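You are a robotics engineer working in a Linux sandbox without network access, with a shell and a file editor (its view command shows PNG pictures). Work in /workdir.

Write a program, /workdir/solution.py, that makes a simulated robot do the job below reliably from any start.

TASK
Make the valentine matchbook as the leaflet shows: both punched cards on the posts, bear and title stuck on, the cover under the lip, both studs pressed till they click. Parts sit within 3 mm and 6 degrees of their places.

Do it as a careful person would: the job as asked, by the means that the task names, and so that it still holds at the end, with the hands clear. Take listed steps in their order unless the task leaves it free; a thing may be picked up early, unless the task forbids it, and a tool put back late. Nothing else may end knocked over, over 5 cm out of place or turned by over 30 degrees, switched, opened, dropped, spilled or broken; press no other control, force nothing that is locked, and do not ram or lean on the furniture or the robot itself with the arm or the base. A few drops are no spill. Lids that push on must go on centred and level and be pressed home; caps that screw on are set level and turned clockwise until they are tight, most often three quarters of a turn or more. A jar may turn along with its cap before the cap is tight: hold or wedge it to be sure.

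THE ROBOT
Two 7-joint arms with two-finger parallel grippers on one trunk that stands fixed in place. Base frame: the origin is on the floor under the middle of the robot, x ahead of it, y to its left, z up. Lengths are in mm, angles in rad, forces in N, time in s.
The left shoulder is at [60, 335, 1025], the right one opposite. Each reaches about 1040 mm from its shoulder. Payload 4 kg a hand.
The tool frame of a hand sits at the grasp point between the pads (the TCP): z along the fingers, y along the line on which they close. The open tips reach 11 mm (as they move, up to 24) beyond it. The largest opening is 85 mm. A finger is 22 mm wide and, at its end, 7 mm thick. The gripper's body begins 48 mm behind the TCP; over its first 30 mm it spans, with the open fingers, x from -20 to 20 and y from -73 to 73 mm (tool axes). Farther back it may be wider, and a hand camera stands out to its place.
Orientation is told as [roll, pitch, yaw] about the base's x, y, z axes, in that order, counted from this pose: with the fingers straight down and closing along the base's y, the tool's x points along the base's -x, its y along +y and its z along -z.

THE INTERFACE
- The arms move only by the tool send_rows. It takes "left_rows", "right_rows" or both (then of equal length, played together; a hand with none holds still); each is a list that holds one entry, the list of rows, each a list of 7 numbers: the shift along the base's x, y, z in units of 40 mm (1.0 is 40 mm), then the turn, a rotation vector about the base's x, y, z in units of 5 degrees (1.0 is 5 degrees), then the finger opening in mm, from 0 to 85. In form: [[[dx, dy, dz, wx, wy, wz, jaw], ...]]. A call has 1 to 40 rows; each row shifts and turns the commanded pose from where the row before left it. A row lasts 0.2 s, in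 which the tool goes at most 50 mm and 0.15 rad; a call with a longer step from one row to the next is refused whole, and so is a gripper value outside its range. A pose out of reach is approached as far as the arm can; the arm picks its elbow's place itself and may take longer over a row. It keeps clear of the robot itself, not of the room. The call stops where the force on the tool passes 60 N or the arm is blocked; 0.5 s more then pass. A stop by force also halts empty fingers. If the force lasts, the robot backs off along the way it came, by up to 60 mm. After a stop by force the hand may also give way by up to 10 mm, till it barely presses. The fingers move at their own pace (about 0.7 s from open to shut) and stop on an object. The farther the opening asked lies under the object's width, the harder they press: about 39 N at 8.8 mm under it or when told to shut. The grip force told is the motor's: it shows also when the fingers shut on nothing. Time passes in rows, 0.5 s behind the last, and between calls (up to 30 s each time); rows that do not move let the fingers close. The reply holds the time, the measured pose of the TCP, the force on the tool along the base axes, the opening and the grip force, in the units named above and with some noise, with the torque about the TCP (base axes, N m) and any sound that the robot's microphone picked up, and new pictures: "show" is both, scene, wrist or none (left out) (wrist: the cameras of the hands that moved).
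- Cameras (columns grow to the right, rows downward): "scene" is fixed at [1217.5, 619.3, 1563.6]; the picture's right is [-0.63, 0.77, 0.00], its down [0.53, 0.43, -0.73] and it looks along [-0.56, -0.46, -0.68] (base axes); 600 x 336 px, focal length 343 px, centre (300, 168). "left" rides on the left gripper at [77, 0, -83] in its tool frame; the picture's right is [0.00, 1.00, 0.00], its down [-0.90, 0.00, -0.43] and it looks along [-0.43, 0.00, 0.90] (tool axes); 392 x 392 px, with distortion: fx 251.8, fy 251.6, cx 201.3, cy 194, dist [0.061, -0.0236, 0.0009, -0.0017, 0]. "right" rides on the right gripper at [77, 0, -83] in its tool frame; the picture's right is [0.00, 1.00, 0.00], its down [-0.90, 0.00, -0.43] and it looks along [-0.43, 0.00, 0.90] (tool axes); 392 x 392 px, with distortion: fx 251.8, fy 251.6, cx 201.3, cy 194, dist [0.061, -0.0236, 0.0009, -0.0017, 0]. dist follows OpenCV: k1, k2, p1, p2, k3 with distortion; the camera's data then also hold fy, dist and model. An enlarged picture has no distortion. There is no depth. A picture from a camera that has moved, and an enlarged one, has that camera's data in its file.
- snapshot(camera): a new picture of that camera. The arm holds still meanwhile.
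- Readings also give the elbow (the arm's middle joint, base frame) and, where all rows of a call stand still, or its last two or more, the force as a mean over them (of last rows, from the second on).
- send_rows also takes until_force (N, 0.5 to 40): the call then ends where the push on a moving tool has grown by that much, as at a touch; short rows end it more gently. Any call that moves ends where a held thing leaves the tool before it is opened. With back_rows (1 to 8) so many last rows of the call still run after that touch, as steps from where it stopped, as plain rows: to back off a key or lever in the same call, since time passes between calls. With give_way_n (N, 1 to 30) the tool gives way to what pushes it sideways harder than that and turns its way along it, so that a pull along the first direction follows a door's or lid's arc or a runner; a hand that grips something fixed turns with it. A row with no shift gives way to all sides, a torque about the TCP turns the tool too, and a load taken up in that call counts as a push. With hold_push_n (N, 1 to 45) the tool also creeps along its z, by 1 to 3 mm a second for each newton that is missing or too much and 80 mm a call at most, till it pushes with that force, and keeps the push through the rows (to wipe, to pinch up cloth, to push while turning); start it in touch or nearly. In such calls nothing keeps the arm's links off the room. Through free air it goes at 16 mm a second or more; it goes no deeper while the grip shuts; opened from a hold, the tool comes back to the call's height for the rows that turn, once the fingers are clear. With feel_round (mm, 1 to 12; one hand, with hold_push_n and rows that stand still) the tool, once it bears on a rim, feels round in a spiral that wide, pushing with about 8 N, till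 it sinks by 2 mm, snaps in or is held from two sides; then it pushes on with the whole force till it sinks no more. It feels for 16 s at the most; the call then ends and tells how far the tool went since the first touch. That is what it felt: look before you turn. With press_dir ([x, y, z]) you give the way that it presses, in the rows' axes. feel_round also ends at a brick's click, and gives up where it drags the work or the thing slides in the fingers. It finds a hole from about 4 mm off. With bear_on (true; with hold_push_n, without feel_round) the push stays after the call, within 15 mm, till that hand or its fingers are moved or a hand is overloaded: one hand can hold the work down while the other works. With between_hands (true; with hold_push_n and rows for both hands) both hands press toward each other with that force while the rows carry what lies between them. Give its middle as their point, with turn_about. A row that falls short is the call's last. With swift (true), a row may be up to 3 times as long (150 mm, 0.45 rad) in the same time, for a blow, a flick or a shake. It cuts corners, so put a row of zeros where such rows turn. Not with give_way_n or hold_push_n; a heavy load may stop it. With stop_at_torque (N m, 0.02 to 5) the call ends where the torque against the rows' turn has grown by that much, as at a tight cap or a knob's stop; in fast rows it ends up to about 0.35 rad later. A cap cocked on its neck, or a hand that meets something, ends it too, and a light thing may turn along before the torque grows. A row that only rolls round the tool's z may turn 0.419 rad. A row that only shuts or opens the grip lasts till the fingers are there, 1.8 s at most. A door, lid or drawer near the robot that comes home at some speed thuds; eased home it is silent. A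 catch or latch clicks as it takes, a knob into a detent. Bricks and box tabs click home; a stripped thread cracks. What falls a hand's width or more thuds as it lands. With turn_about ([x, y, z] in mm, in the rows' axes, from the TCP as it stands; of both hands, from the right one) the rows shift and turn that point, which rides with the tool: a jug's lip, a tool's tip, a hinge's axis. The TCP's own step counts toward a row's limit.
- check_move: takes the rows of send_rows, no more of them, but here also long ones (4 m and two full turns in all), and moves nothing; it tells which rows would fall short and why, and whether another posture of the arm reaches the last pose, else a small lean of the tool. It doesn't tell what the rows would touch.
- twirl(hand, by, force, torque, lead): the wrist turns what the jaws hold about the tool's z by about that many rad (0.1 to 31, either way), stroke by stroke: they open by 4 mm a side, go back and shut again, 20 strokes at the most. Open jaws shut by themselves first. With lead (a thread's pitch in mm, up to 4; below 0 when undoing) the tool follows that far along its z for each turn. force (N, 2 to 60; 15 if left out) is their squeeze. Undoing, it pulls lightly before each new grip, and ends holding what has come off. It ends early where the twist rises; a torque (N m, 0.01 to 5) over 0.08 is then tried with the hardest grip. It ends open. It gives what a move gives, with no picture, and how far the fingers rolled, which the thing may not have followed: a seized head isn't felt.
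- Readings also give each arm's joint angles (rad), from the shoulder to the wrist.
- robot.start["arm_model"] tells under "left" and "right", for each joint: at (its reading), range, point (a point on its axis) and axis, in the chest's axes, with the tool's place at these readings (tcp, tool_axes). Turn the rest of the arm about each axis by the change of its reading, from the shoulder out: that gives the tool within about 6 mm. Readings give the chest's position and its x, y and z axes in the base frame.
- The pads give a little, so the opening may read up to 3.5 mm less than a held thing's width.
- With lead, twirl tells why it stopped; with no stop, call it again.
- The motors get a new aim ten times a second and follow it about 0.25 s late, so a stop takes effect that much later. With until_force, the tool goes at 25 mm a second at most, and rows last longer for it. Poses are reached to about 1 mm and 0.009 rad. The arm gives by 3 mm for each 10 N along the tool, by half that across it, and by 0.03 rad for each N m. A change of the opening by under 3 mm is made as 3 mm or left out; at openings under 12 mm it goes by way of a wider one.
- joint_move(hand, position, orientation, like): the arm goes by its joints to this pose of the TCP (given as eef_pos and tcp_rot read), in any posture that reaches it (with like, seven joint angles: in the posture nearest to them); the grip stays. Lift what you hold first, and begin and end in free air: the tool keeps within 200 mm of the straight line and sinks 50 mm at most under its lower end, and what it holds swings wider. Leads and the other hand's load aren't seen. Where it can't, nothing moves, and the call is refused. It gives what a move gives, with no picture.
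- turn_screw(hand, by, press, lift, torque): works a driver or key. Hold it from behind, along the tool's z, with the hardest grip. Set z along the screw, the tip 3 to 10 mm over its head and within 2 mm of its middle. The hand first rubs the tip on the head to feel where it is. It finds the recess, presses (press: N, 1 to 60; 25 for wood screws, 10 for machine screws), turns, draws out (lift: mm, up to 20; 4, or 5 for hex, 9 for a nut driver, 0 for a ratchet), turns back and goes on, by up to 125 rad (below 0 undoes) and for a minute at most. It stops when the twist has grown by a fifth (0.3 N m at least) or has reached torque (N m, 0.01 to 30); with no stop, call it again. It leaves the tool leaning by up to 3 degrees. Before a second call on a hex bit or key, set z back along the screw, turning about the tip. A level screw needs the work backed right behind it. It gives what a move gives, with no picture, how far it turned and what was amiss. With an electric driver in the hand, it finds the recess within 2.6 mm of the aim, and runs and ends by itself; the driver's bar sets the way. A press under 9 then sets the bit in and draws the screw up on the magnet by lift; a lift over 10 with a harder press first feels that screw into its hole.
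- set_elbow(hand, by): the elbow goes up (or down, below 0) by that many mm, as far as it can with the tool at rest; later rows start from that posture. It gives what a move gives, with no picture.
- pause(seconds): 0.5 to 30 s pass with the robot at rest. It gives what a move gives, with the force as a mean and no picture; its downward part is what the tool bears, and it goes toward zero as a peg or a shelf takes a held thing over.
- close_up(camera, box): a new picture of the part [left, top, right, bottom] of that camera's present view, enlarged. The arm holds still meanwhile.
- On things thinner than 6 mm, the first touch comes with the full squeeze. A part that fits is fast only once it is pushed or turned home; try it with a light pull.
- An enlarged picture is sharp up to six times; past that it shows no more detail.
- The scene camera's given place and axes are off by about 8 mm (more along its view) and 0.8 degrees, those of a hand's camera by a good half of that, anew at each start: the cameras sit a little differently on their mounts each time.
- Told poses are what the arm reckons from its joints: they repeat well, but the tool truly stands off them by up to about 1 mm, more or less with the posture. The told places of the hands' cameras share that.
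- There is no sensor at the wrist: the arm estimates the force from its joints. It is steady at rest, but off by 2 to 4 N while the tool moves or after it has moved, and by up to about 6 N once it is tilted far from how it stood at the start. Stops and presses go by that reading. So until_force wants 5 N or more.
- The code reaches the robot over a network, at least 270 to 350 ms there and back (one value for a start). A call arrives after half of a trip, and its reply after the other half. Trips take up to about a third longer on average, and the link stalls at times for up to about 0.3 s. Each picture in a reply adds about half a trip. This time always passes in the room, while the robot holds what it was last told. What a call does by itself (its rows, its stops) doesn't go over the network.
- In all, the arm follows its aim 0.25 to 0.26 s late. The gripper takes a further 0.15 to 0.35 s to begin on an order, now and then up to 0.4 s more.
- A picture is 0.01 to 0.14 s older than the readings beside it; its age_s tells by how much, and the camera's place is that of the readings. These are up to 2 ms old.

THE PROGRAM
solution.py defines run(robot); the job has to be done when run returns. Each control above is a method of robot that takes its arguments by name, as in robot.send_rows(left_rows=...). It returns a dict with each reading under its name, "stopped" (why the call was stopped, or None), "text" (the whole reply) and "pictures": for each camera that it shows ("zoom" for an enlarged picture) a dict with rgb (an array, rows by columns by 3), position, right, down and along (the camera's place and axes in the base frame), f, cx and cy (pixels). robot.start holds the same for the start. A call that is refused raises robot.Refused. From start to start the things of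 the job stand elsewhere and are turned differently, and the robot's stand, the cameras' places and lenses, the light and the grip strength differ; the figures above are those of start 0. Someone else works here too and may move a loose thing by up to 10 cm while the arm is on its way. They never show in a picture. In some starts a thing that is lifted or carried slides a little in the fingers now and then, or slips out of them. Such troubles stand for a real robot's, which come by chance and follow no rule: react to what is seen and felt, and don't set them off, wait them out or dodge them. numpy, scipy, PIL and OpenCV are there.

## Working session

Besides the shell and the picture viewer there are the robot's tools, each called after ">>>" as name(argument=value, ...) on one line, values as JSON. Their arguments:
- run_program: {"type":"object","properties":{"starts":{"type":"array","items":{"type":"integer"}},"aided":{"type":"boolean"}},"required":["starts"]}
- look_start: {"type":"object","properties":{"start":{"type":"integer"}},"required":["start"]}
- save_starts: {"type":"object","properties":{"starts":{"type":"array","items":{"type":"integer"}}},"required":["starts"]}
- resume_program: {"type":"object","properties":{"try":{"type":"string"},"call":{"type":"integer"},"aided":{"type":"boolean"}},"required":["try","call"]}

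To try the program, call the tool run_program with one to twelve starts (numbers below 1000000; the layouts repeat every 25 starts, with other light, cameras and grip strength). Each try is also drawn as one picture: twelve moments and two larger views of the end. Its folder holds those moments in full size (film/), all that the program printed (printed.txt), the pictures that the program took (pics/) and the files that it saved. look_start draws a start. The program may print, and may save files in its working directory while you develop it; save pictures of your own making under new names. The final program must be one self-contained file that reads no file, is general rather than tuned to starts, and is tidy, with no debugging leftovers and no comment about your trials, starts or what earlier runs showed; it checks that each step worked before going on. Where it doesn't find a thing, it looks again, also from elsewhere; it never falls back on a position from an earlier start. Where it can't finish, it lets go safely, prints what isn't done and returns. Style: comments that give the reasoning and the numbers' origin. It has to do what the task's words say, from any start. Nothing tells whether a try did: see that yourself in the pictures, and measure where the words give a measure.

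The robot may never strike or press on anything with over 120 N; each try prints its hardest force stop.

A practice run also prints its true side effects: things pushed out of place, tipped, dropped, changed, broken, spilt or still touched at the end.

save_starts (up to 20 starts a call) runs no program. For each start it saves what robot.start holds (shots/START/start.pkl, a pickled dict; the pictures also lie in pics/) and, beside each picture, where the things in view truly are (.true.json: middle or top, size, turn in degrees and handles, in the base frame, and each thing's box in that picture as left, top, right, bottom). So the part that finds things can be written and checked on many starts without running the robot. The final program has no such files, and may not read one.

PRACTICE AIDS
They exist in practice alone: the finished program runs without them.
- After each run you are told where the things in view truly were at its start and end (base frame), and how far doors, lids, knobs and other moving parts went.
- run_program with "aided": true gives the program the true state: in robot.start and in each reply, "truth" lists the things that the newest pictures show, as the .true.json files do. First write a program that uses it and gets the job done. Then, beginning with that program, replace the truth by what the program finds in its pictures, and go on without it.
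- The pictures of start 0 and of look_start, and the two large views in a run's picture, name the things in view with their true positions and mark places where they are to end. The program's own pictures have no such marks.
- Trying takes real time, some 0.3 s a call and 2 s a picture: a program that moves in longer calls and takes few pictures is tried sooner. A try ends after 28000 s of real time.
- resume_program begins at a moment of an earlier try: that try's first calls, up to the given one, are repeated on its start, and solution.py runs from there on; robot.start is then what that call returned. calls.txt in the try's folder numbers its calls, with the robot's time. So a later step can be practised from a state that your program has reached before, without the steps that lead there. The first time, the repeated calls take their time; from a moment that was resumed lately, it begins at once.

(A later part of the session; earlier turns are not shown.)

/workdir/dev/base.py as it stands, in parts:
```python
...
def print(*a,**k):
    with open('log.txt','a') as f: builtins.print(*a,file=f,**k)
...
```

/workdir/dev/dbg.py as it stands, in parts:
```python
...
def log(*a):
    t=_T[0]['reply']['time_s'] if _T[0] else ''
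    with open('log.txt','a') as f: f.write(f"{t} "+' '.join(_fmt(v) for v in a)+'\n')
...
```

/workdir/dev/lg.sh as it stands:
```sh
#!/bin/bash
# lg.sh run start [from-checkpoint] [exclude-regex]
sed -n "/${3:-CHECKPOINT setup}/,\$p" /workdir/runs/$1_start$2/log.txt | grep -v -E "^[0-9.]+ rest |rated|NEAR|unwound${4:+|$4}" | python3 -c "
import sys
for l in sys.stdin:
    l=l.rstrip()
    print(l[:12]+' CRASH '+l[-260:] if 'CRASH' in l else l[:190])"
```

>>> run_program(starts=[0,2,5,7,9,10,11,17], aided=true)

```text
start 0: the program ran to its end; ended at 418 s after 215 calls; force stops 0; side effects: none; picture: runs/042_start0/film.png
truly, at the start (base frame, mm): blue punched card middle [675.0, 155.0, 771.0], turned 178.0 degrees; pink punched card middle [675.0, -275.0, 771.0], turned -178.0 degrees; padded bear sticker middle [580.0, 139.0, 771.0], turned -180.0 degrees; padded title sticker middle [580.0, -295.0, 771.0], turned -180.0 degrees; red press stud middle [496.0, -331.0, 757.0], turned -90.0 degrees; red press stud middle [743.0, -141.0, 758.0], turned -2.0 degrees; matchbook wrap lip middle [640.0, 41.0, 768.0], turned to 0.0 degrees (shut 90.0, open 0.0); matchbook wrap front cover middle [640.0, -133.0, 768.0], turned to -0.0 degrees (shut 90.0, open 0.0); matchbook wrap foot fold middle [640.0, 26.0, 768.0], turned to 0.0 degrees (shut 90.0, open 0.0); matchbook wrap spine middle [640.0, -85.0, 768.0], turned to -0.0 degrees (shut 90.0, open 0.0); matchbook wrap middle [640.0, -30.0, 768.0], turned -180.0 degrees; grey project board middle [635.0, -60.0, 760.0], turned -90.0 degrees
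truly, at the end (base frame, mm): blue punched card middle [640.0, -28.0, 770.0], turned 180.0 degrees; pink punched card middle [640.0, -28.0, 771.0], turned 180.0 degrees; padded bear sticker middle [640.0, -38.0, 773.0], turned 180.0 degrees; padded title sticker middle [580.0, -295.0, 771.0], turned -180.0 degrees; red press stud middle [565.0, -191.0, 770.0], turned 117.0 degrees; matchbook wrap lip middle [640.0, 41.0, 769.0], turned to -0.0 degrees (shut 90.0, open 0.0); matchbook wrap foot fold middle [640.0, 26.0, 769.0], turned to 0.1 degrees (shut 90.0, open 0.0); matchbook wrap middle [640.0, -30.0, 768.0], turned -180.0 degrees; grey project board middle [635.0, -60.0, 760.0], turned -90.0 degrees; matchbook wrap spine middle [640.0, -86.0, 769.0], turned to 0.2 degrees (shut 90.0, open 0.0); matchbook wrap front cover middle [640.0, -134.0, 769.0], turned to -0.0 degrees (shut 90.0, open 0.0); matchbook leaflet middle [635.0, 478.0, 883.0], turned -95.0 degrees
truly, parts that move: matchbook wrap lip turns from 90 (shut) to 0 (open) degrees: 0 at the start, 0 to 0 on the way, -0 at the end; matchbook wrap front cover turns from 90 (shut) to 0 (open) degrees: -0 at the start, -0 to -0 on the way, -0 at the end; matchbook wrap foot fold turns from 90 (shut) to 0 (open) degrees: 0 at the start, 0 to 0.1 on the way, 0.1 at the end; matchbook wrap spine turns from 90 (shut) to 0 (open) degrees: -0 at the start, -0 to 0.2 on the way, 0.2 at the end; punch lever turns from 0 (shut) to 13 (open) degrees: -0 at the start, -0 to -0 on the way, -0 at the end
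trouble: the left arm did not reach the pose asked of it
CRASH

start 2: the program ran to its end; ended at 357 s after 187 calls; force stops 0; side effects: none; picture: runs/042_start2/film.png
truly, at the start (base frame, mm): blue punched card middle [725.0, 155.0, 771.0], turned 178.0 degrees; pink punched card middle [725.0, -275.0, 771.0], turned -178.0 degrees; padded bear sticker middle [630.0, 138.0, 771.0], turned 180.0 degrees; padded title sticker middle [630.0, -295.0, 771.0], turned 180.0 degrees; red press stud middle [571.0, -313.0, 758.0], turned -37.0 degrees; red press stud middle [774.0, -146.0, 766.0], turned -28.0 degrees; matchbook wrap front cover middle [690.0, -133.0, 768.0], turned to -0.0 degrees (shut 90.0, open 0.0); matchbook wrap spine middle [690.0, -86.0, 768.0], turned to -0.0 degrees (shut 90.0, open 0.0); grey project board middle [685.0, -60.0, 760.0], turned -90.0 degrees; matchbook wrap middle [690.0, -30.0, 768.0], turned 180.0 degrees; matchbook wrap foot fold middle [690.0, 26.0, 768.0], turned to 0.0 degrees (shut 90.0, open 0.0); matchbook wrap lip middle [690.0, 41.0, 768.0], turned to 0.0 degrees (shut 90.0, open 0.0)
truly, at the end (base frame, mm): blue punched card middle [690.0, -28.0, 770.0], turned -180.0 degrees; pink punched card middle [689.0, -28.0, 771.0], turned -180.0 degrees; padded bear sticker middle [689.0, -37.0, 773.0], turned 180.0 degrees; padded title sticker middle [630.0, -295.0, 771.0], turned 180.0 degrees; matchbook wrap lip middle [689.0, 41.0, 769.0], turned to -0.0 degrees (shut 90.0, open 0.0); matchbook wrap foot fold middle [689.0, 26.0, 769.0], turned to 0.1 degrees (shut 90.0, open 0.0); matchbook wrap middle [690.0, -30.0, 768.0], turned -180.0 degrees; grey project board middle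 [685.0, -60.0, 760.0], turned -90.0 degrees; matchbook wrap spine middle [690.0, -86.0, 769.0], turned to 0.2 degrees (shut 90.0, open 0.0); matchbook wrap front cover middle [690.0, -133.0, 769.0], turned to -0.0 degrees (shut 90.0, open 0.0); matchbook leaflet middle [668.0, 481.0, 883.0], turned -88.0 degrees; pink library card middle [885.0, 335.0, 750.0], turned -86.0 degrees; envelope cutout middle [963.0, 135.0, 757.0], turned -90.0 degrees; blank library card middle [1005.0, 165.0, 756.0], turned -72.0 degrees; black jar lid middle [1013.0, 58.0, 769.0], turned -89.0 degrees; cream library card middle [882.0, 415.0, 750.0], turned -93.0 degrees
truly, parts that move: matchbook wrap front cover turns from 90 (shut) to 0 (open) degrees: -0 at the start, -0 to -0 on the way, -0 at the end; matchbook wrap spine turns from 90 (shut) to 0 (open) degrees: -0 at the start, -0 to 0.2 on the way, 0.2 at the end; matchbook wrap foot fold turns from 90 (shut) to 0 (open) degrees: 0 at the start, 0 to 0.1 on the way, 0.1 at the end; matchbook wrap lip turns from 90 (shut) to 0 (open) degrees: 0 at the start, 0 to 0 on the way, -0 at the end
trouble: something slipped out of the right hand
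trouble: the bear is not on its bed
trouble: the bear is not on its bed
CRASH

start 5: the program ran to its end; ended at 401 s after 201 calls; force stops 0; side effects: none; picture: runs/042_start5/film.png
truly, at the start (base frame, mm): blue punched card middle [675.0, 105.0, 771.0], turned 178.0 degrees; pink punched card middle [675.0, -325.0, 771.0], turned -178.0 degrees; padded bear sticker middle [580.0, 88.0, 771.0], turned 180.0 degrees; padded title sticker middle [580.0, -345.0, 771.0], turned 180.0 degrees; red press stud middle [562.0, -80.0, 766.0], turned -27.0 degrees; red press stud middle [588.0, -216.0, 766.0], turned -161.0 degrees; matchbook leaflet middle [636.0, 398.0, 883.0], turned -97.0 degrees; matchbook wrap front cover middle [640.0, -183.0, 768.0], turned to -0.0 degrees (shut 90.0, open 0.0); matchbook wrap lip middle [640.0, -9.0, 768.0], turned to 0.0 degrees (shut 90.0, open 0.0); matchbook wrap spine middle [640.0, -136.0, 768.0], turned to -0.0 degrees (shut 90.0, open 0.0); matchbook wrap foot fold middle [640.0, -24.0, 768.0], turned to 0.0 degrees (shut 90.0, open 0.0); grey project board middle [635.0, -110.0, 760.0], turned -90.0 degrees; matchbook wrap middle [640.0, -80.0, 768.0], turned 180.0 degrees; pink library card middle [835.0, 285.0, 750.0], turned -86.0 degrees
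truly, at the end (base frame, mm): blue punched card middle [641.0, -78.0, 770.0], turned 180.0 degrees; pink punched card middle [640.0, -77.0, 771.0], turned 179.0 degrees; padded bear sticker middle [640.0, -88.0, 773.0], turned 179.0 degrees; padded title sticker middle [580.0, -345.0, 771.0], turned 180.0 degrees; red press stud middle [565.0, -285.0, 770.0], turned -27.0 degrees; red press stud middle [566.0, -240.0, 770.0], turned -99.0 degrees; matchbook wrap lip middle [641.0, -8.0, 769.0], turned to -0.0 degrees (shut 90.0, open 0.0); matchbook wrap foot fold middle [641.0, -24.0, 769.0], turned to 0.1 degrees (shut 90.0, open 0.0); matchbook wrap middle [641.0, -80.0, 768.0], turned -180.0 degrees; grey project board middle [635.0, -110.0, 760.0], turned -90.0 degrees; matchbook wrap spine middle [641.0, -135.0, 769.0], turned to 0.2 degrees (shut 90.0, open 0.0); matchbook wrap front cover middle [641.0, -183.0, 769.0], turned to -0.0 degrees (shut 90.0, open 0.0); matchbook leaflet middle [636.0, 398.0, 883.0], turned -97.0 degrees
truly, parts that move: matchbook wrap front cover turns from 90 (shut) to 0 (open) degrees: -0 at the start, -0 to -0 on the way, -0 at the end; matchbook wrap lip turns from 90 (shut) to 0 (open) degrees: 0 at the start, 0 to 0 on the way, -0 at the end; matchbook wrap spine turns from 90 (shut) to 0 (open) degrees: -0 at the start, -0 to 0.2 on the way, 0.2 at the end; matchbook wrap foot fold turns from 90 (shut) to 0 (open) degrees: 0 at the start, 0 to 0.1 on the way, 0.1 at the end
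trouble: the left arm did not reach the pose asked of it
CRASH

start 7: the program ran to its end; ended at 435 s after 238 calls; force stops 0; side effects: none; picture: runs/042_start7/film.png
truly, at the start (base frame, mm): blue punched card middle [725.0, 105.0, 771.0], turned 178.0 degrees; pink punched card middle [725.0, -325.0, 771.0], turned -178.0 degrees; padded bear sticker middle [630.0, 89.0, 771.0], turned -180.0 degrees; padded title sticker middle [630.0, -345.0, 771.0], turned -180.0 degrees; red press stud middle [568.0, 30.0, 758.0], turned -79.0 degrees; red press stud middle [609.0, -179.0, 766.0], turned -145.0 degrees; matchbook wrap front cover middle [690.0, -183.0, 768.0], turned to -0.0 degrees (shut 90.0, open 0.0); matchbook wrap spine middle [690.0, -135.0, 768.0], turned to -0.0 degrees (shut 90.0, open 0.0); grey project board middle [685.0, -110.0, 760.0], turned -90.0 degrees; matchbook wrap middle [690.0, -80.0, 768.0], turned -180.0 degrees; matchbook leaflet middle [668.0, 439.0, 883.0], turned -91.0 degrees; matchbook wrap foot fold middle [690.0, -24.0, 768.0], turned to 0.0 degrees (shut 90.0, open 0.0); matchbook wrap lip middle [690.0, -9.0, 768.0], turned to 0.0 degrees (shut 90.0, open 0.0)
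truly, at the end (base frame, mm): blue punched card middle [691.0, -78.0, 770.0], turned -180.0 degrees; pink punched card middle [691.0, -78.0, 771.0], turned -180.0 degrees; padded bear sticker middle [691.0, -87.0, 773.0], turned 179.0 degrees; padded title sticker middle [630.0, -345.0, 771.0], turned -180.0 degrees; red press stud middle [615.0, -286.0, 770.0], turned -34.0 degrees; red press stud middle [615.0, -240.0, 770.0], turned -150.0 degrees; matchbook wrap lip middle [691.0, -8.0, 769.0], turned to -0.0 degrees (shut 90.0, open 0.0); matchbook wrap foot fold middle [691.0, -24.0, 769.0], turned to 0.8 degrees (shut 90.0, open 0.0); matchbook wrap middle [691.0, -80.0, 768.0], turned -180.0 degrees; grey project board middle [685.0, -110.0, 760.0], turned -90.0 degrees; matchbook wrap spine middle [691.0, -135.0, 769.0], turned to 0.2 degrees (shut 90.0, open 0.0); matchbook wrap front cover middle [691.0, -183.0, 769.0], turned to -0.1 degrees (shut 90.0, open 0.0); matchbook leaflet middle [668.0, 439.0, 883.0], turned -91.0 degrees
truly, parts that move: matchbook wrap front cover turns from 90 (shut) to 0 (open) degrees: -0 at the start, -0.1 to -0 on the way, -0.1 at the end; matchbook wrap spine turns from 90 (shut) to 0 (open) degrees: -0 at the start, -0 to 0.3 on the way, 0.2 at the end; matchbook wrap foot fold turns from 90 (shut) to 0 (open) degrees: 0 at the start, 0 to 0.8 on the way, 0.8 at the end; matchbook wrap lip turns from 90 (shut) to 0 (open) degrees: 0 at the start, 0 to 0 on the way, -0 at the end
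trouble: a post's mouth is not to be seen
trouble: the left arm did not reach the pose asked of it
CRASH

start 9: the program ran to its end; ended at 383 s after 194 calls; force stops 0; side effects: none; picture: runs/042_start9/film.png
truly, at the start (base frame, mm): blue punched card middle [725.0, 155.0, 771.0], turned 178.0 degrees; pink punched card middle [725.0, -275.0, 771.0], turned -178.0 degrees; padded bear sticker middle [630.0, 138.0, 771.0], turned 180.0 degrees; padded title sticker middle [630.0, -295.0, 771.0], turned 180.0 degrees; red press stud middle [575.0, -262.0, 758.0], turned 89.0 degrees; red press stud middle [576.0, 52.0, 758.0], turned -87.0 degrees; matchbook wrap lip middle [690.0, 41.0, 768.0], turned to 0.0 degrees (shut 90.0, open 0.0); matchbook wrap foot fold middle [690.0, 26.0, 768.0], turned to 0.0 degrees (shut 90.0, open 0.0); matchbook wrap middle [690.0, -30.0, 768.0], turned 180.0 degrees; matchbook leaflet middle [677.0, 492.0, 883.0], turned -91.0 degrees; grey project board middle [685.0, -60.0, 760.0], turned -90.0 degrees; matchbook wrap spine middle [690.0, -86.0, 768.0], turned to -0.0 degrees (shut 90.0, open 0.0); matchbook wrap front cover middle [690.0, -133.0, 768.0], turned to -0.0 degrees (shut 90.0, open 0.0)
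truly, at the end (base frame, mm): blue punched card middle [690.0, -28.0, 770.0], turned 180.0 degrees; pink punched card middle [691.0, -28.0, 771.0], turned 180.0 degrees; padded bear sticker middle [691.0, -38.0, 773.0], turned 179.0 degrees; red press stud middle [615.0, -190.0, 770.0], turned -12.0 degrees; matchbook wrap lip middle [691.0, 42.0, 769.0], turned to 0.0 degrees (shut 90.0, open 0.0); matchbook wrap foot fold middle [691.0, 27.0, 769.0], turned to 0.1 degrees (shut 90.0, open 0.0); matchbook wrap middle [691.0, -30.0, 768.0], turned 180.0 degrees; grey project board middle [685.0, -60.0, 760.0], turned -90.0 degrees; matchbook wrap spine middle [690.0, -85.0, 769.0], turned to 0.1 degrees (shut 90.0, open 0.0); matchbook wrap front cover middle [690.0, -133.0, 769.0], turned to -0.0 degrees (shut 90.0, open 0.0); matchbook leaflet middle [677.0, 492.0, 883.0], turned -91.0 degrees; envelope cutout middle [963.0, 135.0, 757.0], turned -90.0 degrees; floral card scrap middle [886.0, -204.0, 756.0], turned -92.0 degrees
truly, parts that move: matchbook wrap lip turns from 90 (shut) to 0 (open) degrees: 0 at the start, 0 to 0 on the way, 0 at the end; matchbook wrap foot fold turns from 90 (shut) to 0 (open) degrees: 0 at the start, 0 to 0.1 on the way, 0.1 at the end; matchbook wrap spine turns from 90 (shut) to 0 (open) degrees: -0 at the start, -0 to 0.1 on the way, 0.1 at the end; matchbook wrap front cover turns from 90 (shut) to 0 (open) degrees: -0 at the start, -0 to -0 on the way, -0 at the end
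trouble: the left arm did not reach the pose asked of it
CRASH

start 10: the program ran to its end; ended at 384 s after 198 calls; force stops 0; side effects: none; picture: runs/042_start10/film.png
truly, at the start (base frame, mm): blue punched card middle [675.0, 155.0, 771.0], turned 178.0 degrees; pink punched card middle [675.0, -275.0, 771.0], turned -178.0 degrees; padded bear sticker middle [580.0, 138.0, 771.0], turned 180.0 degrees; padded title sticker middle [580.0, -295.0, 771.0], turned 180.0 degrees; red press stud middle [543.0, 54.0, 766.0], turned -96.0 degrees; red press stud middle [613.0, 99.0, 766.0], turned 103.0 degrees; matchbook leaflet middle [643.0, 484.0, 883.0], turned -95.0 degrees; matchbook wrap front cover middle [640.0, -133.0, 768.0], turned to -0.0 degrees (shut 90.0, open 0.0); matchbook wrap spine middle [640.0, -86.0, 768.0], turned to -0.0 degrees (shut 90.0, open 0.0); matchbook wrap middle [640.0, -30.0, 768.0], turned 180.0 degrees; grey project board middle [635.0, -60.0, 760.0], turned -90.0 degrees; matchbook wrap foot fold middle [640.0, 26.0, 768.0], turned to 0.0 degrees (shut 90.0, open 0.0); matchbook wrap lip middle [640.0, 41.0, 768.0], turned to 0.0 degrees (shut 90.0, open 0.0); floral card scrap middle [836.0, -204.0, 756.0], turned -92.0 degrees; cream library card middle [832.0, 415.0, 750.0], turned -93.0 degrees; pink library card middle [835.0, 335.0, 750.0], turned -86.0 degrees
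truly, at the end (base frame, mm): blue punched card middle [639.0, -27.0, 770.0], turned 180.0 degrees; pink punched card middle [639.0, -27.0, 771.0], turned 180.0 degrees; padded bear sticker middle [639.0, -39.0, 773.0], turned 179.0 degrees; padded title sticker middle [580.0, -295.0, 771.0], turned 180.0 degrees; red press stud middle [564.0, -190.0, 770.0], turned -97.0 degrees; red press stud middle [565.0, -235.0, 770.0], turned 100.0 degrees; matchbook wrap lip middle [640.0, 42.0, 769.0], turned to -0.0 degrees (shut 90.0, open 0.0); matchbook wrap foot fold middle [639.0, 27.0, 769.0], turned to 0.1 degrees (shut 90.0, open 0.0); matchbook wrap middle [639.0, -29.0, 768.0], turned 180.0 degrees; matchbook wrap spine middle [639.0, -84.0, 769.0], turned to 0.2 degrees (shut 90.0, open 0.0); grey project board middle [635.0, -60.0, 760.0], turned -90.0 degrees; matchbook wrap front cover middle [639.0, -132.0, 769.0], turned to -0.0 degrees (shut 90.0, open 0.0); matchbook leaflet middle [643.0, 484.0, 883.0], turned -95.0 degrees
truly, parts that move: matchbook wrap front cover turns from 90 (shut) to 0 (open) degrees: -0 at the start, -0 to -0 on the way, -0 at the end; matchbook wrap spine turns from 90 (shut) to 0 (open) degrees: -0 at the start, -0 to 0.3 on the way, 0.2 at the end; matchbook wrap foot fold turns from 90 (shut) to 0 (open) degrees: 0 at the start, 0 to 0.1 on the way, 0.1 at the end; matchbook wrap lip turns from 90 (shut) to 0 (open) degrees: 0 at the start, 0 to 0 on the way, -0 at the end
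trouble: the left arm did not reach the pose asked of it
CRASH

start 11: the program ran to its end; ended at 366 s after 195 calls; force stops 0; side effects: none; picture: runs/042_start11/film.png
truly, at the start (base frame, mm): blue punched card middle [725.0, 105.0, 771.0], turned 178.0 degrees; pink punched card middle [725.0, -325.0, 771.0], turned -178.0 degrees; padded bear sticker middle [630.0, 88.0, 771.0], turned 180.0 degrees; padded title sticker middle [630.0, -345.0, 771.0], turned 180.0 degrees; red press stud middle [769.0, -140.0, 766.0], turned 17.0 degrees; red press stud middle [609.0, -65.0, 766.0], turned -20.0 degrees; matchbook leaflet middle [663.0, 400.0, 883.0], turned -93.0 degrees; matchbook wrap front cover middle [690.0, -183.0, 768.0], turned to -0.0 degrees (shut 90.0, open 0.0); matchbook wrap spine middle [690.0, -136.0, 768.0], turned to -0.0 degrees (shut 90.0, open 0.0); grey project board middle [685.0, -110.0, 760.0], turned -90.0 degrees; matchbook wrap middle [690.0, -80.0, 768.0], turned 180.0 degrees; matchbook wrap lip middle [690.0, -9.0, 768.0], turned to 0.0 degrees (shut 90.0, open 0.0); matchbook wrap foot fold middle [690.0, -24.0, 768.0], turned to 0.0 degrees (shut 90.0, open 0.0)
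truly, at the end (base frame, mm): blue punched card middle [690.0, -79.0, 770.0], turned 179.0 degrees; pink punched card middle [690.0, -79.0, 771.0], turned 180.0 degrees; padded bear sticker middle [691.0, -89.0, 773.0], turned 179.0 degrees; padded title sticker middle [630.0, -345.0, 771.0], turned 180.0 degrees; red press stud middle [615.0, -285.0, 770.0], turned 16.0 degrees; red press stud middle [616.0, -240.0, 770.0], turned -24.0 degrees; matchbook wrap lip middle [690.0, -9.0, 769.0], turned to -0.0 degrees (shut 90.0, open 0.0); matchbook wrap foot fold middle [690.0, -24.0, 769.0], turned to 0.1 degrees (shut 90.0, open 0.0); matchbook wrap middle [690.0, -81.0, 768.0], turned -180.0 degrees; grey project board middle [685.0, -110.0, 760.0], turned -90.0 degrees; matchbook wrap spine middle [690.0, -136.0, 769.0], turned to 0.2 degrees (shut 90.0, open 0.0); matchbook wrap front cover middle [690.0, -184.0, 769.0], turned to -0.0 degrees (shut 90.0, open 0.0); matchbook leaflet middle [663.0, 400.0, 883.0], turned -93.0 degrees
truly, parts that move: matchbook wrap front cover turns from 90 (shut) to 0 (open) degrees: -0 at the start, -0 to -0 on the way, -0 at the end; matchbook wrap spine turns from 90 (shut) to 0 (open) degrees: -0 at the start, -0 to 0.3 on the way, 0.2 at the end; matchbook wrap lip turns from 90 (shut) to 0 (open) degrees: 0 at the start, 0 to 0 on the way, -0 at the end; matchbook wrap foot fold turns from 90 (shut) to 0 (open) degrees: 0 at the start, 0 to 0.1 on the way, 0.1 at the end
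trouble: the left arm did not reach the pose asked of it
CRASH

start 17: the program ran to its end; ended at 417 s after 213 calls; force stops 0; side effects: none; picture: runs/042_start17/film.png
truly, at the start (base frame, mm): blue punched card middle [675.0, 155.0, 771.0], turned 178.0 degrees; pink punched card middle [675.0, -275.0, 771.0], turned -178.0 degrees; padded bear sticker middle [580.0, 138.0, 771.0], turned 180.0 degrees; padded title sticker middle [580.0, -295.0, 771.0], turned 180.0 degrees; red press stud middle [521.0, -173.0, 758.0], turned -173.0 degrees; red press stud middle [585.0, -190.0, 765.0], turned 88.0 degrees; matchbook wrap front cover middle [640.0, -133.0, 768.0], turned to -0.0 degrees (shut 90.0, open 0.0); matchbook wrap spine middle [640.0, -86.0, 768.0], turned to -0.0 degrees (shut 90.0, open 0.0); grey project board middle [635.0, -60.0, 760.0], turned -90.0 degrees; matchbook wrap middle [640.0, -30.0, 768.0], turned 180.0 degrees; matchbook leaflet middle [610.0, 484.0, 883.0], turned -90.0 degrees; matchbook wrap foot fold middle [640.0, 26.0, 768.0], turned to 0.0 degrees (shut 90.0, open 0.0); matchbook wrap lip middle [640.0, 41.0, 768.0], turned to 0.0 degrees (shut 90.0, open 0.0); floral card scrap middle [836.0, -204.0, 756.0], turned -92.0 degrees
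truly, at the end (base frame, mm): blue punched card middle [640.0, -29.0, 770.0], turned 180.0 degrees; pink punched card middle [640.0, -29.0, 771.0], turned 180.0 degrees; padded bear sticker middle [641.0, -39.0, 773.0], turned 180.0 degrees; padded title sticker middle [580.0, -295.0, 771.0], turned 180.0 degrees; red press stud middle [565.0, -236.0, 770.0], turned -113.0 degrees; red press stud middle [565.0, -190.0, 770.0], turned 63.0 degrees; matchbook wrap lip middle [640.0, 41.0, 769.0], turned to -0.0 degrees (shut 90.0, open 0.0); matchbook wrap foot fold middle [640.0, 26.0, 769.0], turned to 0.1 degrees (shut 90.0, open 0.0); matchbook wrap middle [640.0, -31.0, 768.0], turned -180.0 degrees; grey project board middle [635.0, -60.0, 760.0], turned -90.0 degrees; matchbook wrap spine middle [640.0, -86.0, 768.0], turned to 0.1 degrees (shut 90.0, open 0.0); matchbook wrap front cover middle [640.0, -134.0, 769.0], turned to -0.0 degrees (shut 90.0, open 0.0); matchbook leaflet middle [610.0, 484.0, 883.0], turned -90.0 degrees
truly, parts that move: matchbook wrap front cover turns from 90 (shut) to 0 (open) degrees: -0 at the start, -0 to -0 on the way, -0 at the end; matchbook wrap spine turns from 90 (shut) to 0 (open) degrees: -0 at the start, -0 to 0.1 on the way, 0.1 at the end; matchbook wrap foot fold turns from 90 (shut) to 0 (open) degrees: 0 at the start, 0 to 0.1 on the way, 0.1 at the end; matchbook wrap lip turns from 90 (shut) to 0 (open) degrees: 0 at the start, 0 to 0 on the way, -0 at the end
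trouble: the left arm did not reach the pose asked of it
CRASH
```

```bash
cd /workdir; cat > dev/sm.sh <<'E'
#!/bin/bash
# sm.sh run [extra-regex]: troubles and outcome of each start
for d in /workdir/runs/$1_start*; do echo "== $(basename $d)"; grep -A1 -E 'TROUBLE' $d/log.txt | grep -v '^--' | cut -c1-260; grep -E "CRASH" $d/log.txt | python3 -c "
import sys
for l in sys.stdin: print('CRASH',l.strip()[-230:])"; [ -n "$2" ] && grep -E "$2" $d/log.txt | cut -c1-200; grep -E 'DONE' $d/log.txt; done; true
E
chmod +x dev/sm.sh; dev/sm.sh 042 'HINGE (stud|lip)|TRUE.*title.*wrap'
```

```text
== 042_start0
417.7 TROUBLE the left arm did not reach the pose asked of it
417.7    TRUE bear sticker:[640, -38, 773] y180.0 t0 | blue card:[640, -28, 770] y180.0 t0 | pink card:[640, -28, 771] y180.0 t0 | red press stud:[565, -191, 770] y117.0 t0 | red press stud:[566, -235, 770] y73.0 t0 | title sticker:[580, -295, 771] y-180.0 t0
CRASH .py", line 1382, in job | j.persist(*step,tries=1 if name=='stud1' else 3); checkpoint(j,name) | File "solution.py", line 1279, in persist | raise Failure(f"gave up after {tries} tries") | <run_path>.Failure: gave up after 1 tries
== 042_start10
383.1 TROUBLE the left arm did not reach the pose asked of it
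383.1    TRUE bear sticker:[639, -39, 773] y179.0 t0 | blue card:[639, -27, 770] y180.0 t0 | pink card:[639, -27, 771] y180.0 t0 | red press stud:[564, -190, 770] y-97.0 t0 | red press stud:[565, -235, 770] y100.0 t0 | title sticker:[580, -295, 771] y180.0 t0
CRASH .py", line 1382, in job | j.persist(*step,tries=1 if name=='stud1' else 3); checkpoint(j,name) | File "solution.py", line 1279, in persist | raise Failure(f"gave up after {tries} tries") | <run_path>.Failure: gave up after 1 tries
== 042_start11
365.6 TROUBLE the left arm did not reach the pose asked of it
365.6    TRUE bear sticker:[691, -89, 773] y179.0 t0 | blue card:[690, -79, 770] y179.0 t0 | pink card:[690, -79, 771] y180.0 t0 | red press stud:[615, -285, 770] y16.0 t0 | red press stud:[616, -240, 770] y-24.0 t0 | title sticker:[630, -345, 771] y180.0 t0
CRASH .py", line 1382, in job | j.persist(*step,tries=1 if name=='stud1' else 3); checkpoint(j,name) | File "solution.py", line 1279, in persist | raise Failure(f"gave up after {tries} tries") | <run_path>.Failure: gave up after 1 tries
== 042_start17
416.5 TROUBLE the left arm did not reach the pose asked of it
416.5    TRUE bear sticker:[641, -39, 773] y180.0 t0 | blue card:[640, -29, 770] y180.0 t0 | pink card:[640, -29, 771] y180.0 t0 | red press stud:[565, -190, 770] y63.0 t0 | red press stud:[565, -236, 770] y-113.0 t0 | title sticker:[580, -295, 771] y180.0 t0
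CRASH .py", line 1382, in job | j.persist(*step,tries=1 if name=='stud1' else 3); checkpoint(j,name) | File "solution.py", line 1279, in persist | raise Failure(f"gave up after {tries} tries") | <run_path>.Failure: gave up after 1 tries
== 042_start2
325.6 TROUBLE something slipped out of the right hand
325.6    TRUE bear sticker:[689, -37, 773] y180.0 t0 | blue card:[690, -28, 770] y-180.0 t0 | pink card:[689, -28, 771] y-180.0 t0 | red press stud:[614, -191, 770] y23.0 t0 | red press stud:[615, -235, 770] y-28.0 t0 | title sticker:[630, -295, 771] y180.0 t0
339.4 TROUBLE the bear is not on its bed
339.4    TRUE bear sticker:[689, -37, 773] y180.0 t0 | blue card:[690, -28, 770] y-180.0 t0 | pink card:[689, -28, 771] y-180.0 t0 | red press stud:[614, -191, 770] y23.0 t0 | red press stud:[615, -235, 770] y-28.0 t0 | title sticker:[630, -295, 771] y180.0 t0
353.2 TROUBLE the bear is not on its bed
353.2    TRUE bear sticker:[689, -37, 773] y180.0 t0 | blue card:[690, -28, 770] y-180.0 t0 | pink card:[689, -28, 771] y-180.0 t0 | red press stud:[614, -191, 770] y23.0 t0 | red press stud:[615, -235, 770] y-28.0 t0 | title sticker:[630, -295, 771] y180.0 t0
CRASH .py", line 1382, in job | j.persist(*step,tries=1 if name=='stud1' else 3); checkpoint(j,name) | File "solution.py", line 1279, in persist | raise Failure(f"gave up after {tries} tries") | <run_path>.Failure: gave up after 3 tries
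== 042_start5
400.4 TROUBLE the left arm did not reach the pose asked of it
400.4    TRUE bear sticker:[640, -88, 773] y179.0 t0 | blue card:[641, -78, 770] y180.0 t0 | pink card:[640, -77, 771] y179.0 t0 | red press stud:[565, -285, 770] y-27.0 t0 | red press stud:[566, -240, 770] y-99.0 t0 | title sticker:[580, -345, 771] y180.0 t0
CRASH .py", line 1382, in job | j.persist(*step,tries=1 if name=='stud1' else 3); checkpoint(j,name) | File "solution.py", line 1279, in persist | raise Failure(f"gave up after {tries} tries") | <run_path>.Failure: gave up after 1 tries
== 042_start7
301.0 TROUBLE a post's mouth is not to be seen
301.0    TRUE bear sticker:[630, 89, 771] y-180.0 t0 | blue card:[691, -79, 770] y-180.0 t0 | pink card:[691, -92, 782] y-180.0 t4 | red press stud:[615, -239, 770] y-150.0 t0 | red press stud:[615, -286, 770] y-34.0 t0 | title sticker:[630, -345, 771] y-180.0
434.2 TROUBLE the left arm did not reach the pose asked of it
434.2    TRUE bear sticker:[691, -87, 773] y179.0 t0 | blue card:[691, -78, 770] y-180.0 t0 | pink card:[691, -78, 771] y-180.0 t0 | red press stud:[615, -240, 770] y-150.0 t0 | red press stud:[615, -286, 770] y-34.0 t0 | title sticker:[630, -345, 771] y-180.0
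CRASH .py", line 1382, in job | j.persist(*step,tries=1 if name=='stud1' else 3); checkpoint(j,name) | File "solution.py", line 1279, in persist | raise Failure(f"gave up after {tries} tries") | <run_path>.Failure: gave up after 1 tries
== 042_start9
382.7 TROUBLE the left arm did not reach the pose asked of it
382.7    TRUE bear sticker:[691, -38, 773] y179.0 t0 | blue card:[690, -28, 770] y180.0 t0 | pink card:[691, -28, 771] y180.0 t0 | red press stud:[615, -190, 770] y-12.0 t0
CRASH .py", line 1382, in job | j.persist(*step,tries=1 if name=='stud1' else 3); checkpoint(j,name) | File "solution.py", line 1279, in persist | raise Failure(f"gave up after {tries} tries") | <run_path>.Failure: gave up after 1 tries
```

```bash
cd /workdir && dev/lg.sh 042 2 'CHECKPOINT pink' TRUE | head -14; dev/lg.sh 042 7 'CHECKPOINT blue' TRUE | head -12; grep -h socket runs/042_*/log.txt | awk '{print $NF}' | sort | tr '\n' ' '; grep -h -E 'holes' runs/042_*/log.txt | cut -d' ' -f3- | tr '\n' ' '; grep -h unwound runs/042_start0/log.txt
```

```text
304.8 CHECKPOINT pink
308.2 book coarse <[-2.44, 0.3, 0.0] y0.06 t0.0> 0.92
308.2 book <[-0.5, 0.31, 0.19] y0.06 t0.0> 198
313.4 locate bear <[-61.14, 169.21, 4.3] y0.65 t0.0> 0.83 0.89
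321.0 gripped right [0.0, -8.0, 0.0] 24.80 17.30 [0.47, -0.24, -0.11]
325.6    REPLY right stopped in row 10 (right hand): the held thing left the tool; the commanded pose is now the measured one q [-15.0, 75.0, -53.0, 61.0, 7.0, 50.0, 83.0] tool [690.3, -55.7
325.6 TROUBLE something slipped out of the right hand
331.1 book coarse <[-2.5, 0.31, 0.0] y0.06 t0.0> 0.92
331.1 book <[-0.52, 0.16, 0.33] y0.09 t0.0> 198
334.2 book coarse <[-2.52, 0.15, 0.0] y0.09 t0.0> 0.92
334.2 book <[-0.75, 0.08, 0.33] y0.07 t0.0> 198
339.4 locate bear <[-64.81, 182.07, 3.44] y1.68 t0.0> 0.38 0.27
339.4 TROUBLE the bear is not on its bed
345.5 book coarse <[-2.75, 0.08, 0.0] y0.07 t0.0> 0.92
263.0 CHECKPOINT blue
266.9 locate pink card <[35.74, -244.8, 1.89] y2.00 t0.1> 0.83 1.00
274.6 gripped right [0.0, -10.0, 0.0] 58.00 18.40 [0.04, -0.49, 0.41]
279.8 card <[-0.11, -0.42, -0.19] y-0.12 t0.5> [-0.07, 0.52, -0.12] 0.78
283.9 book <[0.84, 0.36, -0.2] y0.04 t0.0> 64
283.9 socket [17.8, 42.8, 6.6] 0.71
283.9 socket [-17.9, 42.6, 6.6] 0.85
283.9 card <[0.54, -0.23, 0.03] y0.01 t0.3> [0.02, -0.32, 0.01] 0.48
290.1 above [-0.1, 43.95, 8.67]
292.2 card <[-0.47, 0.28, 0.0] y-0.09 t0.9> [0.92, -0.13, -0.09] 0.49
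292.2 holes [0.36, 43.67, 6.66]
296.7 card <[-0.34, 0.41, 0.62] y-0.09 t1.3> [1.29, 0.03, -0.09] 0.75
0.70 0.71 0.71 0.71 0.71 0.72 0.73 0.74 0.76 0.77 0.78 0.78 0.78 0.78 0.80 0.82 0.82 0.82 0.83 0.84 0.85 0.85 0.85 0.86 0.86 0.87 0.88 0.88 0.88 0.88 0.88 0.88 0.88 0.89 0.89 0.90 0.90 [0.47, 43.49, 4.84] [-0.29, 42.76, 4.04] [0.28, 43.07, 3.67] [0.54, 42.7, 4.23] [0.37, 43.12, 3.81] [-0.1, 43.15, 4.4] [0.5, 43.07, 3.73] [0.07, 43.09, 5.14] [0.34, 43.12, 4.03] [-0.29, 43.66, 5.2] [0.23, 42.55, 4.5] [0.25, 43.57, 4.66] [0.07, 43.72, 5.96] [-0.18, 42.82, 4.11] [0.36, 43.67, 6.66] [-0.1, 43.22, 3.13] [0.01, 43.58, 4.04] [-0.05, 43.54, 3.75] 4.9 unwound left [-38.0, 20.0, -38.0, 77.0, 12.0, 87.0, 91.0] [479.9, 420.1, 1099.9]
9.9 unwound right [-40.0, 21.0, -41.0, 77.0, 13.0, 88.0, 90.0] [480.2, -419.5, 1100.2]
250.9 unwound right [10.0, 36.0, 50.0, 79.0, 99.0, -41.0, 9.0] [801.7, -500.8, 1123.8]
255.0 unwound right [-14.0, 31.0, 5.0, 80.0, 58.0, 21.0, 55.0] [754.6, -649.2, 1126.2]
259.3 unwound right [-38.0, 20.0, -38.0, 77.0, 12.0, 87.0, 91.0] [480.0, -420.5, 1100.4]
```

```bash
cd /workdir; ls; ls src dev; wc -l src/*.py; cat dev/build.sh; cat dev/e1.py; cat dev/dbg.py
```

```text
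__pycache__
dev
pics
runs
shots
solution.py
src
start0
dev:
base.py
build.sh
dbg.py
e1.py
e2.py
ed.py
hh.py
last.sh
lay.py
leaf34.png
lg.sh
mont.py
off.py
sm.sh
stitch.py
util.py

src:
a_base.py
b_kit.py
c_job.py
d_parts.py
e_folds.py
f_studs.py
g_main.py
  425 src/a_base.py
   93 src/b_kit.py
  151 src/c_job.py
  209 src/d_parts.py
   93 src/e_folds.py
  297 src/f_studs.py
   40 src/g_main.py
 1308 total
#!/bin/bash
# build.sh [experiment] [run checkpoint]: the latter two embed a saved state and print the call to resume from
cd /workdir; cat src/*.py dev/dbg.py ${1:-dev/e1.py} > solution.py
if [ -n "$2" ]; then python3 - "$2" "$3" <<'P'
import sys,json,glob,re
d=glob.glob(f'/workdir/runs/{sys.argv[1]}*')[0]
st=[s for s in map(json.loads,open(d+'/state.jsonl')) if s['name']==sys.argv[2]][-1]
open('/workdir/solution.py','a').write(f'\nSTATE={st!r}\n')
print(d,st['time']); print(''.join(l for l in open(d+'/calls.txt') if f"{st['time']}" in l)[:400])
P
fi
python3 -m py_compile solution.py && python3 -m pyflakes solution.py 2>/dev/null; true
def job(robot):
    if 'STATE' in globals():
        j=restore(robot,Matchbook,STATE); steps=j.steps(); steps=steps[[s[0] for s in steps].index(STATE['name'])+1:]
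    else:
        j=Matchbook(robot); _T[0]=j.shared; steps=j.steps()
    for name,*step in steps:
        j.persist(*step,tries=1 if name=='stud1' else 3); checkpoint(j,name)
        if name=='bear': truth(robot,'punched','bear',cam='right')
    truth(robot,'title','press stud','wrap',cam='right')
    j.rest(j.left); j.rest(j.right); log('DONE')


def _fmt(v):
    if isinstance(v, Frame): return f"<{np.round(v.origin,2).tolist()} y{v.yaw:.2f} t{np.degrees(np.arccos(min(1,abs(v.axes[2,2])))):.1f}>"
    if isinstance(v, np.ndarray): return str(np.round(v,2).tolist())
    if isinstance(v, (float,np.floating)): return f"{v:.2f}"
    return str(v)
_T=[None,None]
def log(*a):
    t=_T[0]['reply']['time_s'] if _T[0] else ''
    with open('log.txt','a') as f: f.write(f"{t} "+' '.join(_fmt(v) for v in a)+'\n')
def truth(robot,*names,r=None,cam='scene'):
    r=r or robot.snapshot(camera=cam); out=[]
    for t in r.get('truth',[]):
        if any(n in t['name'] for n in names):
            nm=t['name'].replace('matchbook ','').replace('padded ','').replace('punched ','')
            out.append(f"{nm}:{t['now']}" if 'now' in t else f"{nm}:{[int(v) for v in t['centre']]} y{t['yaw']} t{t['tilt']}")
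    log('   TRUE',' | '.join(sorted(out)))
import json as _json
def _enc(v):
    if isinstance(v,Frame): return {'F':[v.origin.tolist(),v.axes.tolist()]}
    if isinstance(v,np.ndarray): return {'A':v.tolist()}
    return v
def _dec(v):
    if isinstance(v,dict) and 'F' in v: return Frame(v['F'][0],np.array(v['F'][1]))
    if isinstance(v,dict) and 'A' in v: return np.array(v['A'])
    return v
def checkpoint(j,name):
    st={'name':name,'time':j.shared['reply']['time_s'],'job':{k:_enc(v) for k,v in vars(j).items() if isinstance(v,(Frame,np.ndarray,float,int))},
        'parked':[[list(k),_enc(v)] for k,v in getattr(j,'parked',{}).items()],
        **{a.side:{k:_enc(getattr(a,k)) for k in('mount','bias','skew','jaw','aim')} for a in(j.left,j.right)},
        'start':{k:_T[1][k] for k in('arm_model','chest position')},'lens':{a.side:{k:(v.tolist() if isinstance(v,np.ndarray) else v) for k,v in a.lens.items() if k!='rgb'} for a in(j.left,j.right)}}
    with open('state.jsonl','a') as f: f.write(_json.dumps(st,default=lambda v:v.tolist())+'\n')
    log('CHECKPOINT',name)
def restore(robot,cls,st):
    if not robot.start.get('pictures'): robot.start['pictures']={}
    for s in('left','right'): robot.start['pictures'][s]=dict(st['lens'][s],rgb=np.zeros((392,392,3),np.uint8))
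    robot.start.update(st.get('start',{})); j=cls(robot); _T[0]=j.shared
    for k,v in st['job'].items(): setattr(j,k,_dec(v))
    for a in(j.left,j.right):
        for k,v in st[a.side].items(): setattr(a,k,_dec(v))
        a.skews=[a.skew]*5
    j.parked={tuple(k):_dec(v) for k,v in st.get('parked',[])}
    return j
def hinges(robot,tag=''):
    r=robot.snapshot(camera='scene'); T={t['name']:t for t in r.get('truth',[])}
    for c in('left','right'):
        if not all('matchbook wrap '+n in T for n in('spine','front cover','foot fold','lip')):
            T.update({t['name']:t for t in robot.snapshot(camera=c).get('truth',[])})
    g=lambda n:T.get('matchbook wrap '+n,{}).get('now'); w=T.get('matchbook wrap',{})
    log(f"   HINGE {tag} spine {g('spine')} cover {g('front cover')} foot {g('foot fold')} lip {g('lip')} | {w.get('centre')} y{w.get('yaw')} t{w.get('tilt')}")
def log_reply(arm,reply):
    extra=[l for l in reply['text'].split('\n') if l and not l.startswith(('time_s','left_','right_','chest','left joints allow','right joints allow'))]
    q=np.degrees(arm.reading('joint angles')); lim=np.array([175,126,175,145,175,117,175])
    if (np.abs(q)>lim-8).any() or q[3]<12: extra.append('NEAR LIMIT')
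    if extra: log('   REPLY',arm.side,' / '.join(extra)[:330],'q',np.degrees(arm.reading('joint angles')).round(),'tool',arm.tool.origin)

def run(robot):
    import traceback
    _T[1]=robot.start
    try: job(robot)
    except Exception: log('CRASH',' | '.join(l.strip() for l in traceback.format_exc().split('\n') if l.strip() and not set(l.strip())<=set('~^'))[-600:]); print('CRASH')
_K=[0]
def keep(tag,picture,**kw):
    import pickle; _K[0]+=1; t=_T[0]['reply']['time_s']
    pickle.dump((picture.data,picture.arm.mount,picture.arm.bias,picture.arm.skew,{k:_enc(v) for k,v in kw.items()}),open(f'k{t:06.1f}_{tag}.pkl','wb'))
VERBOSE=False
```

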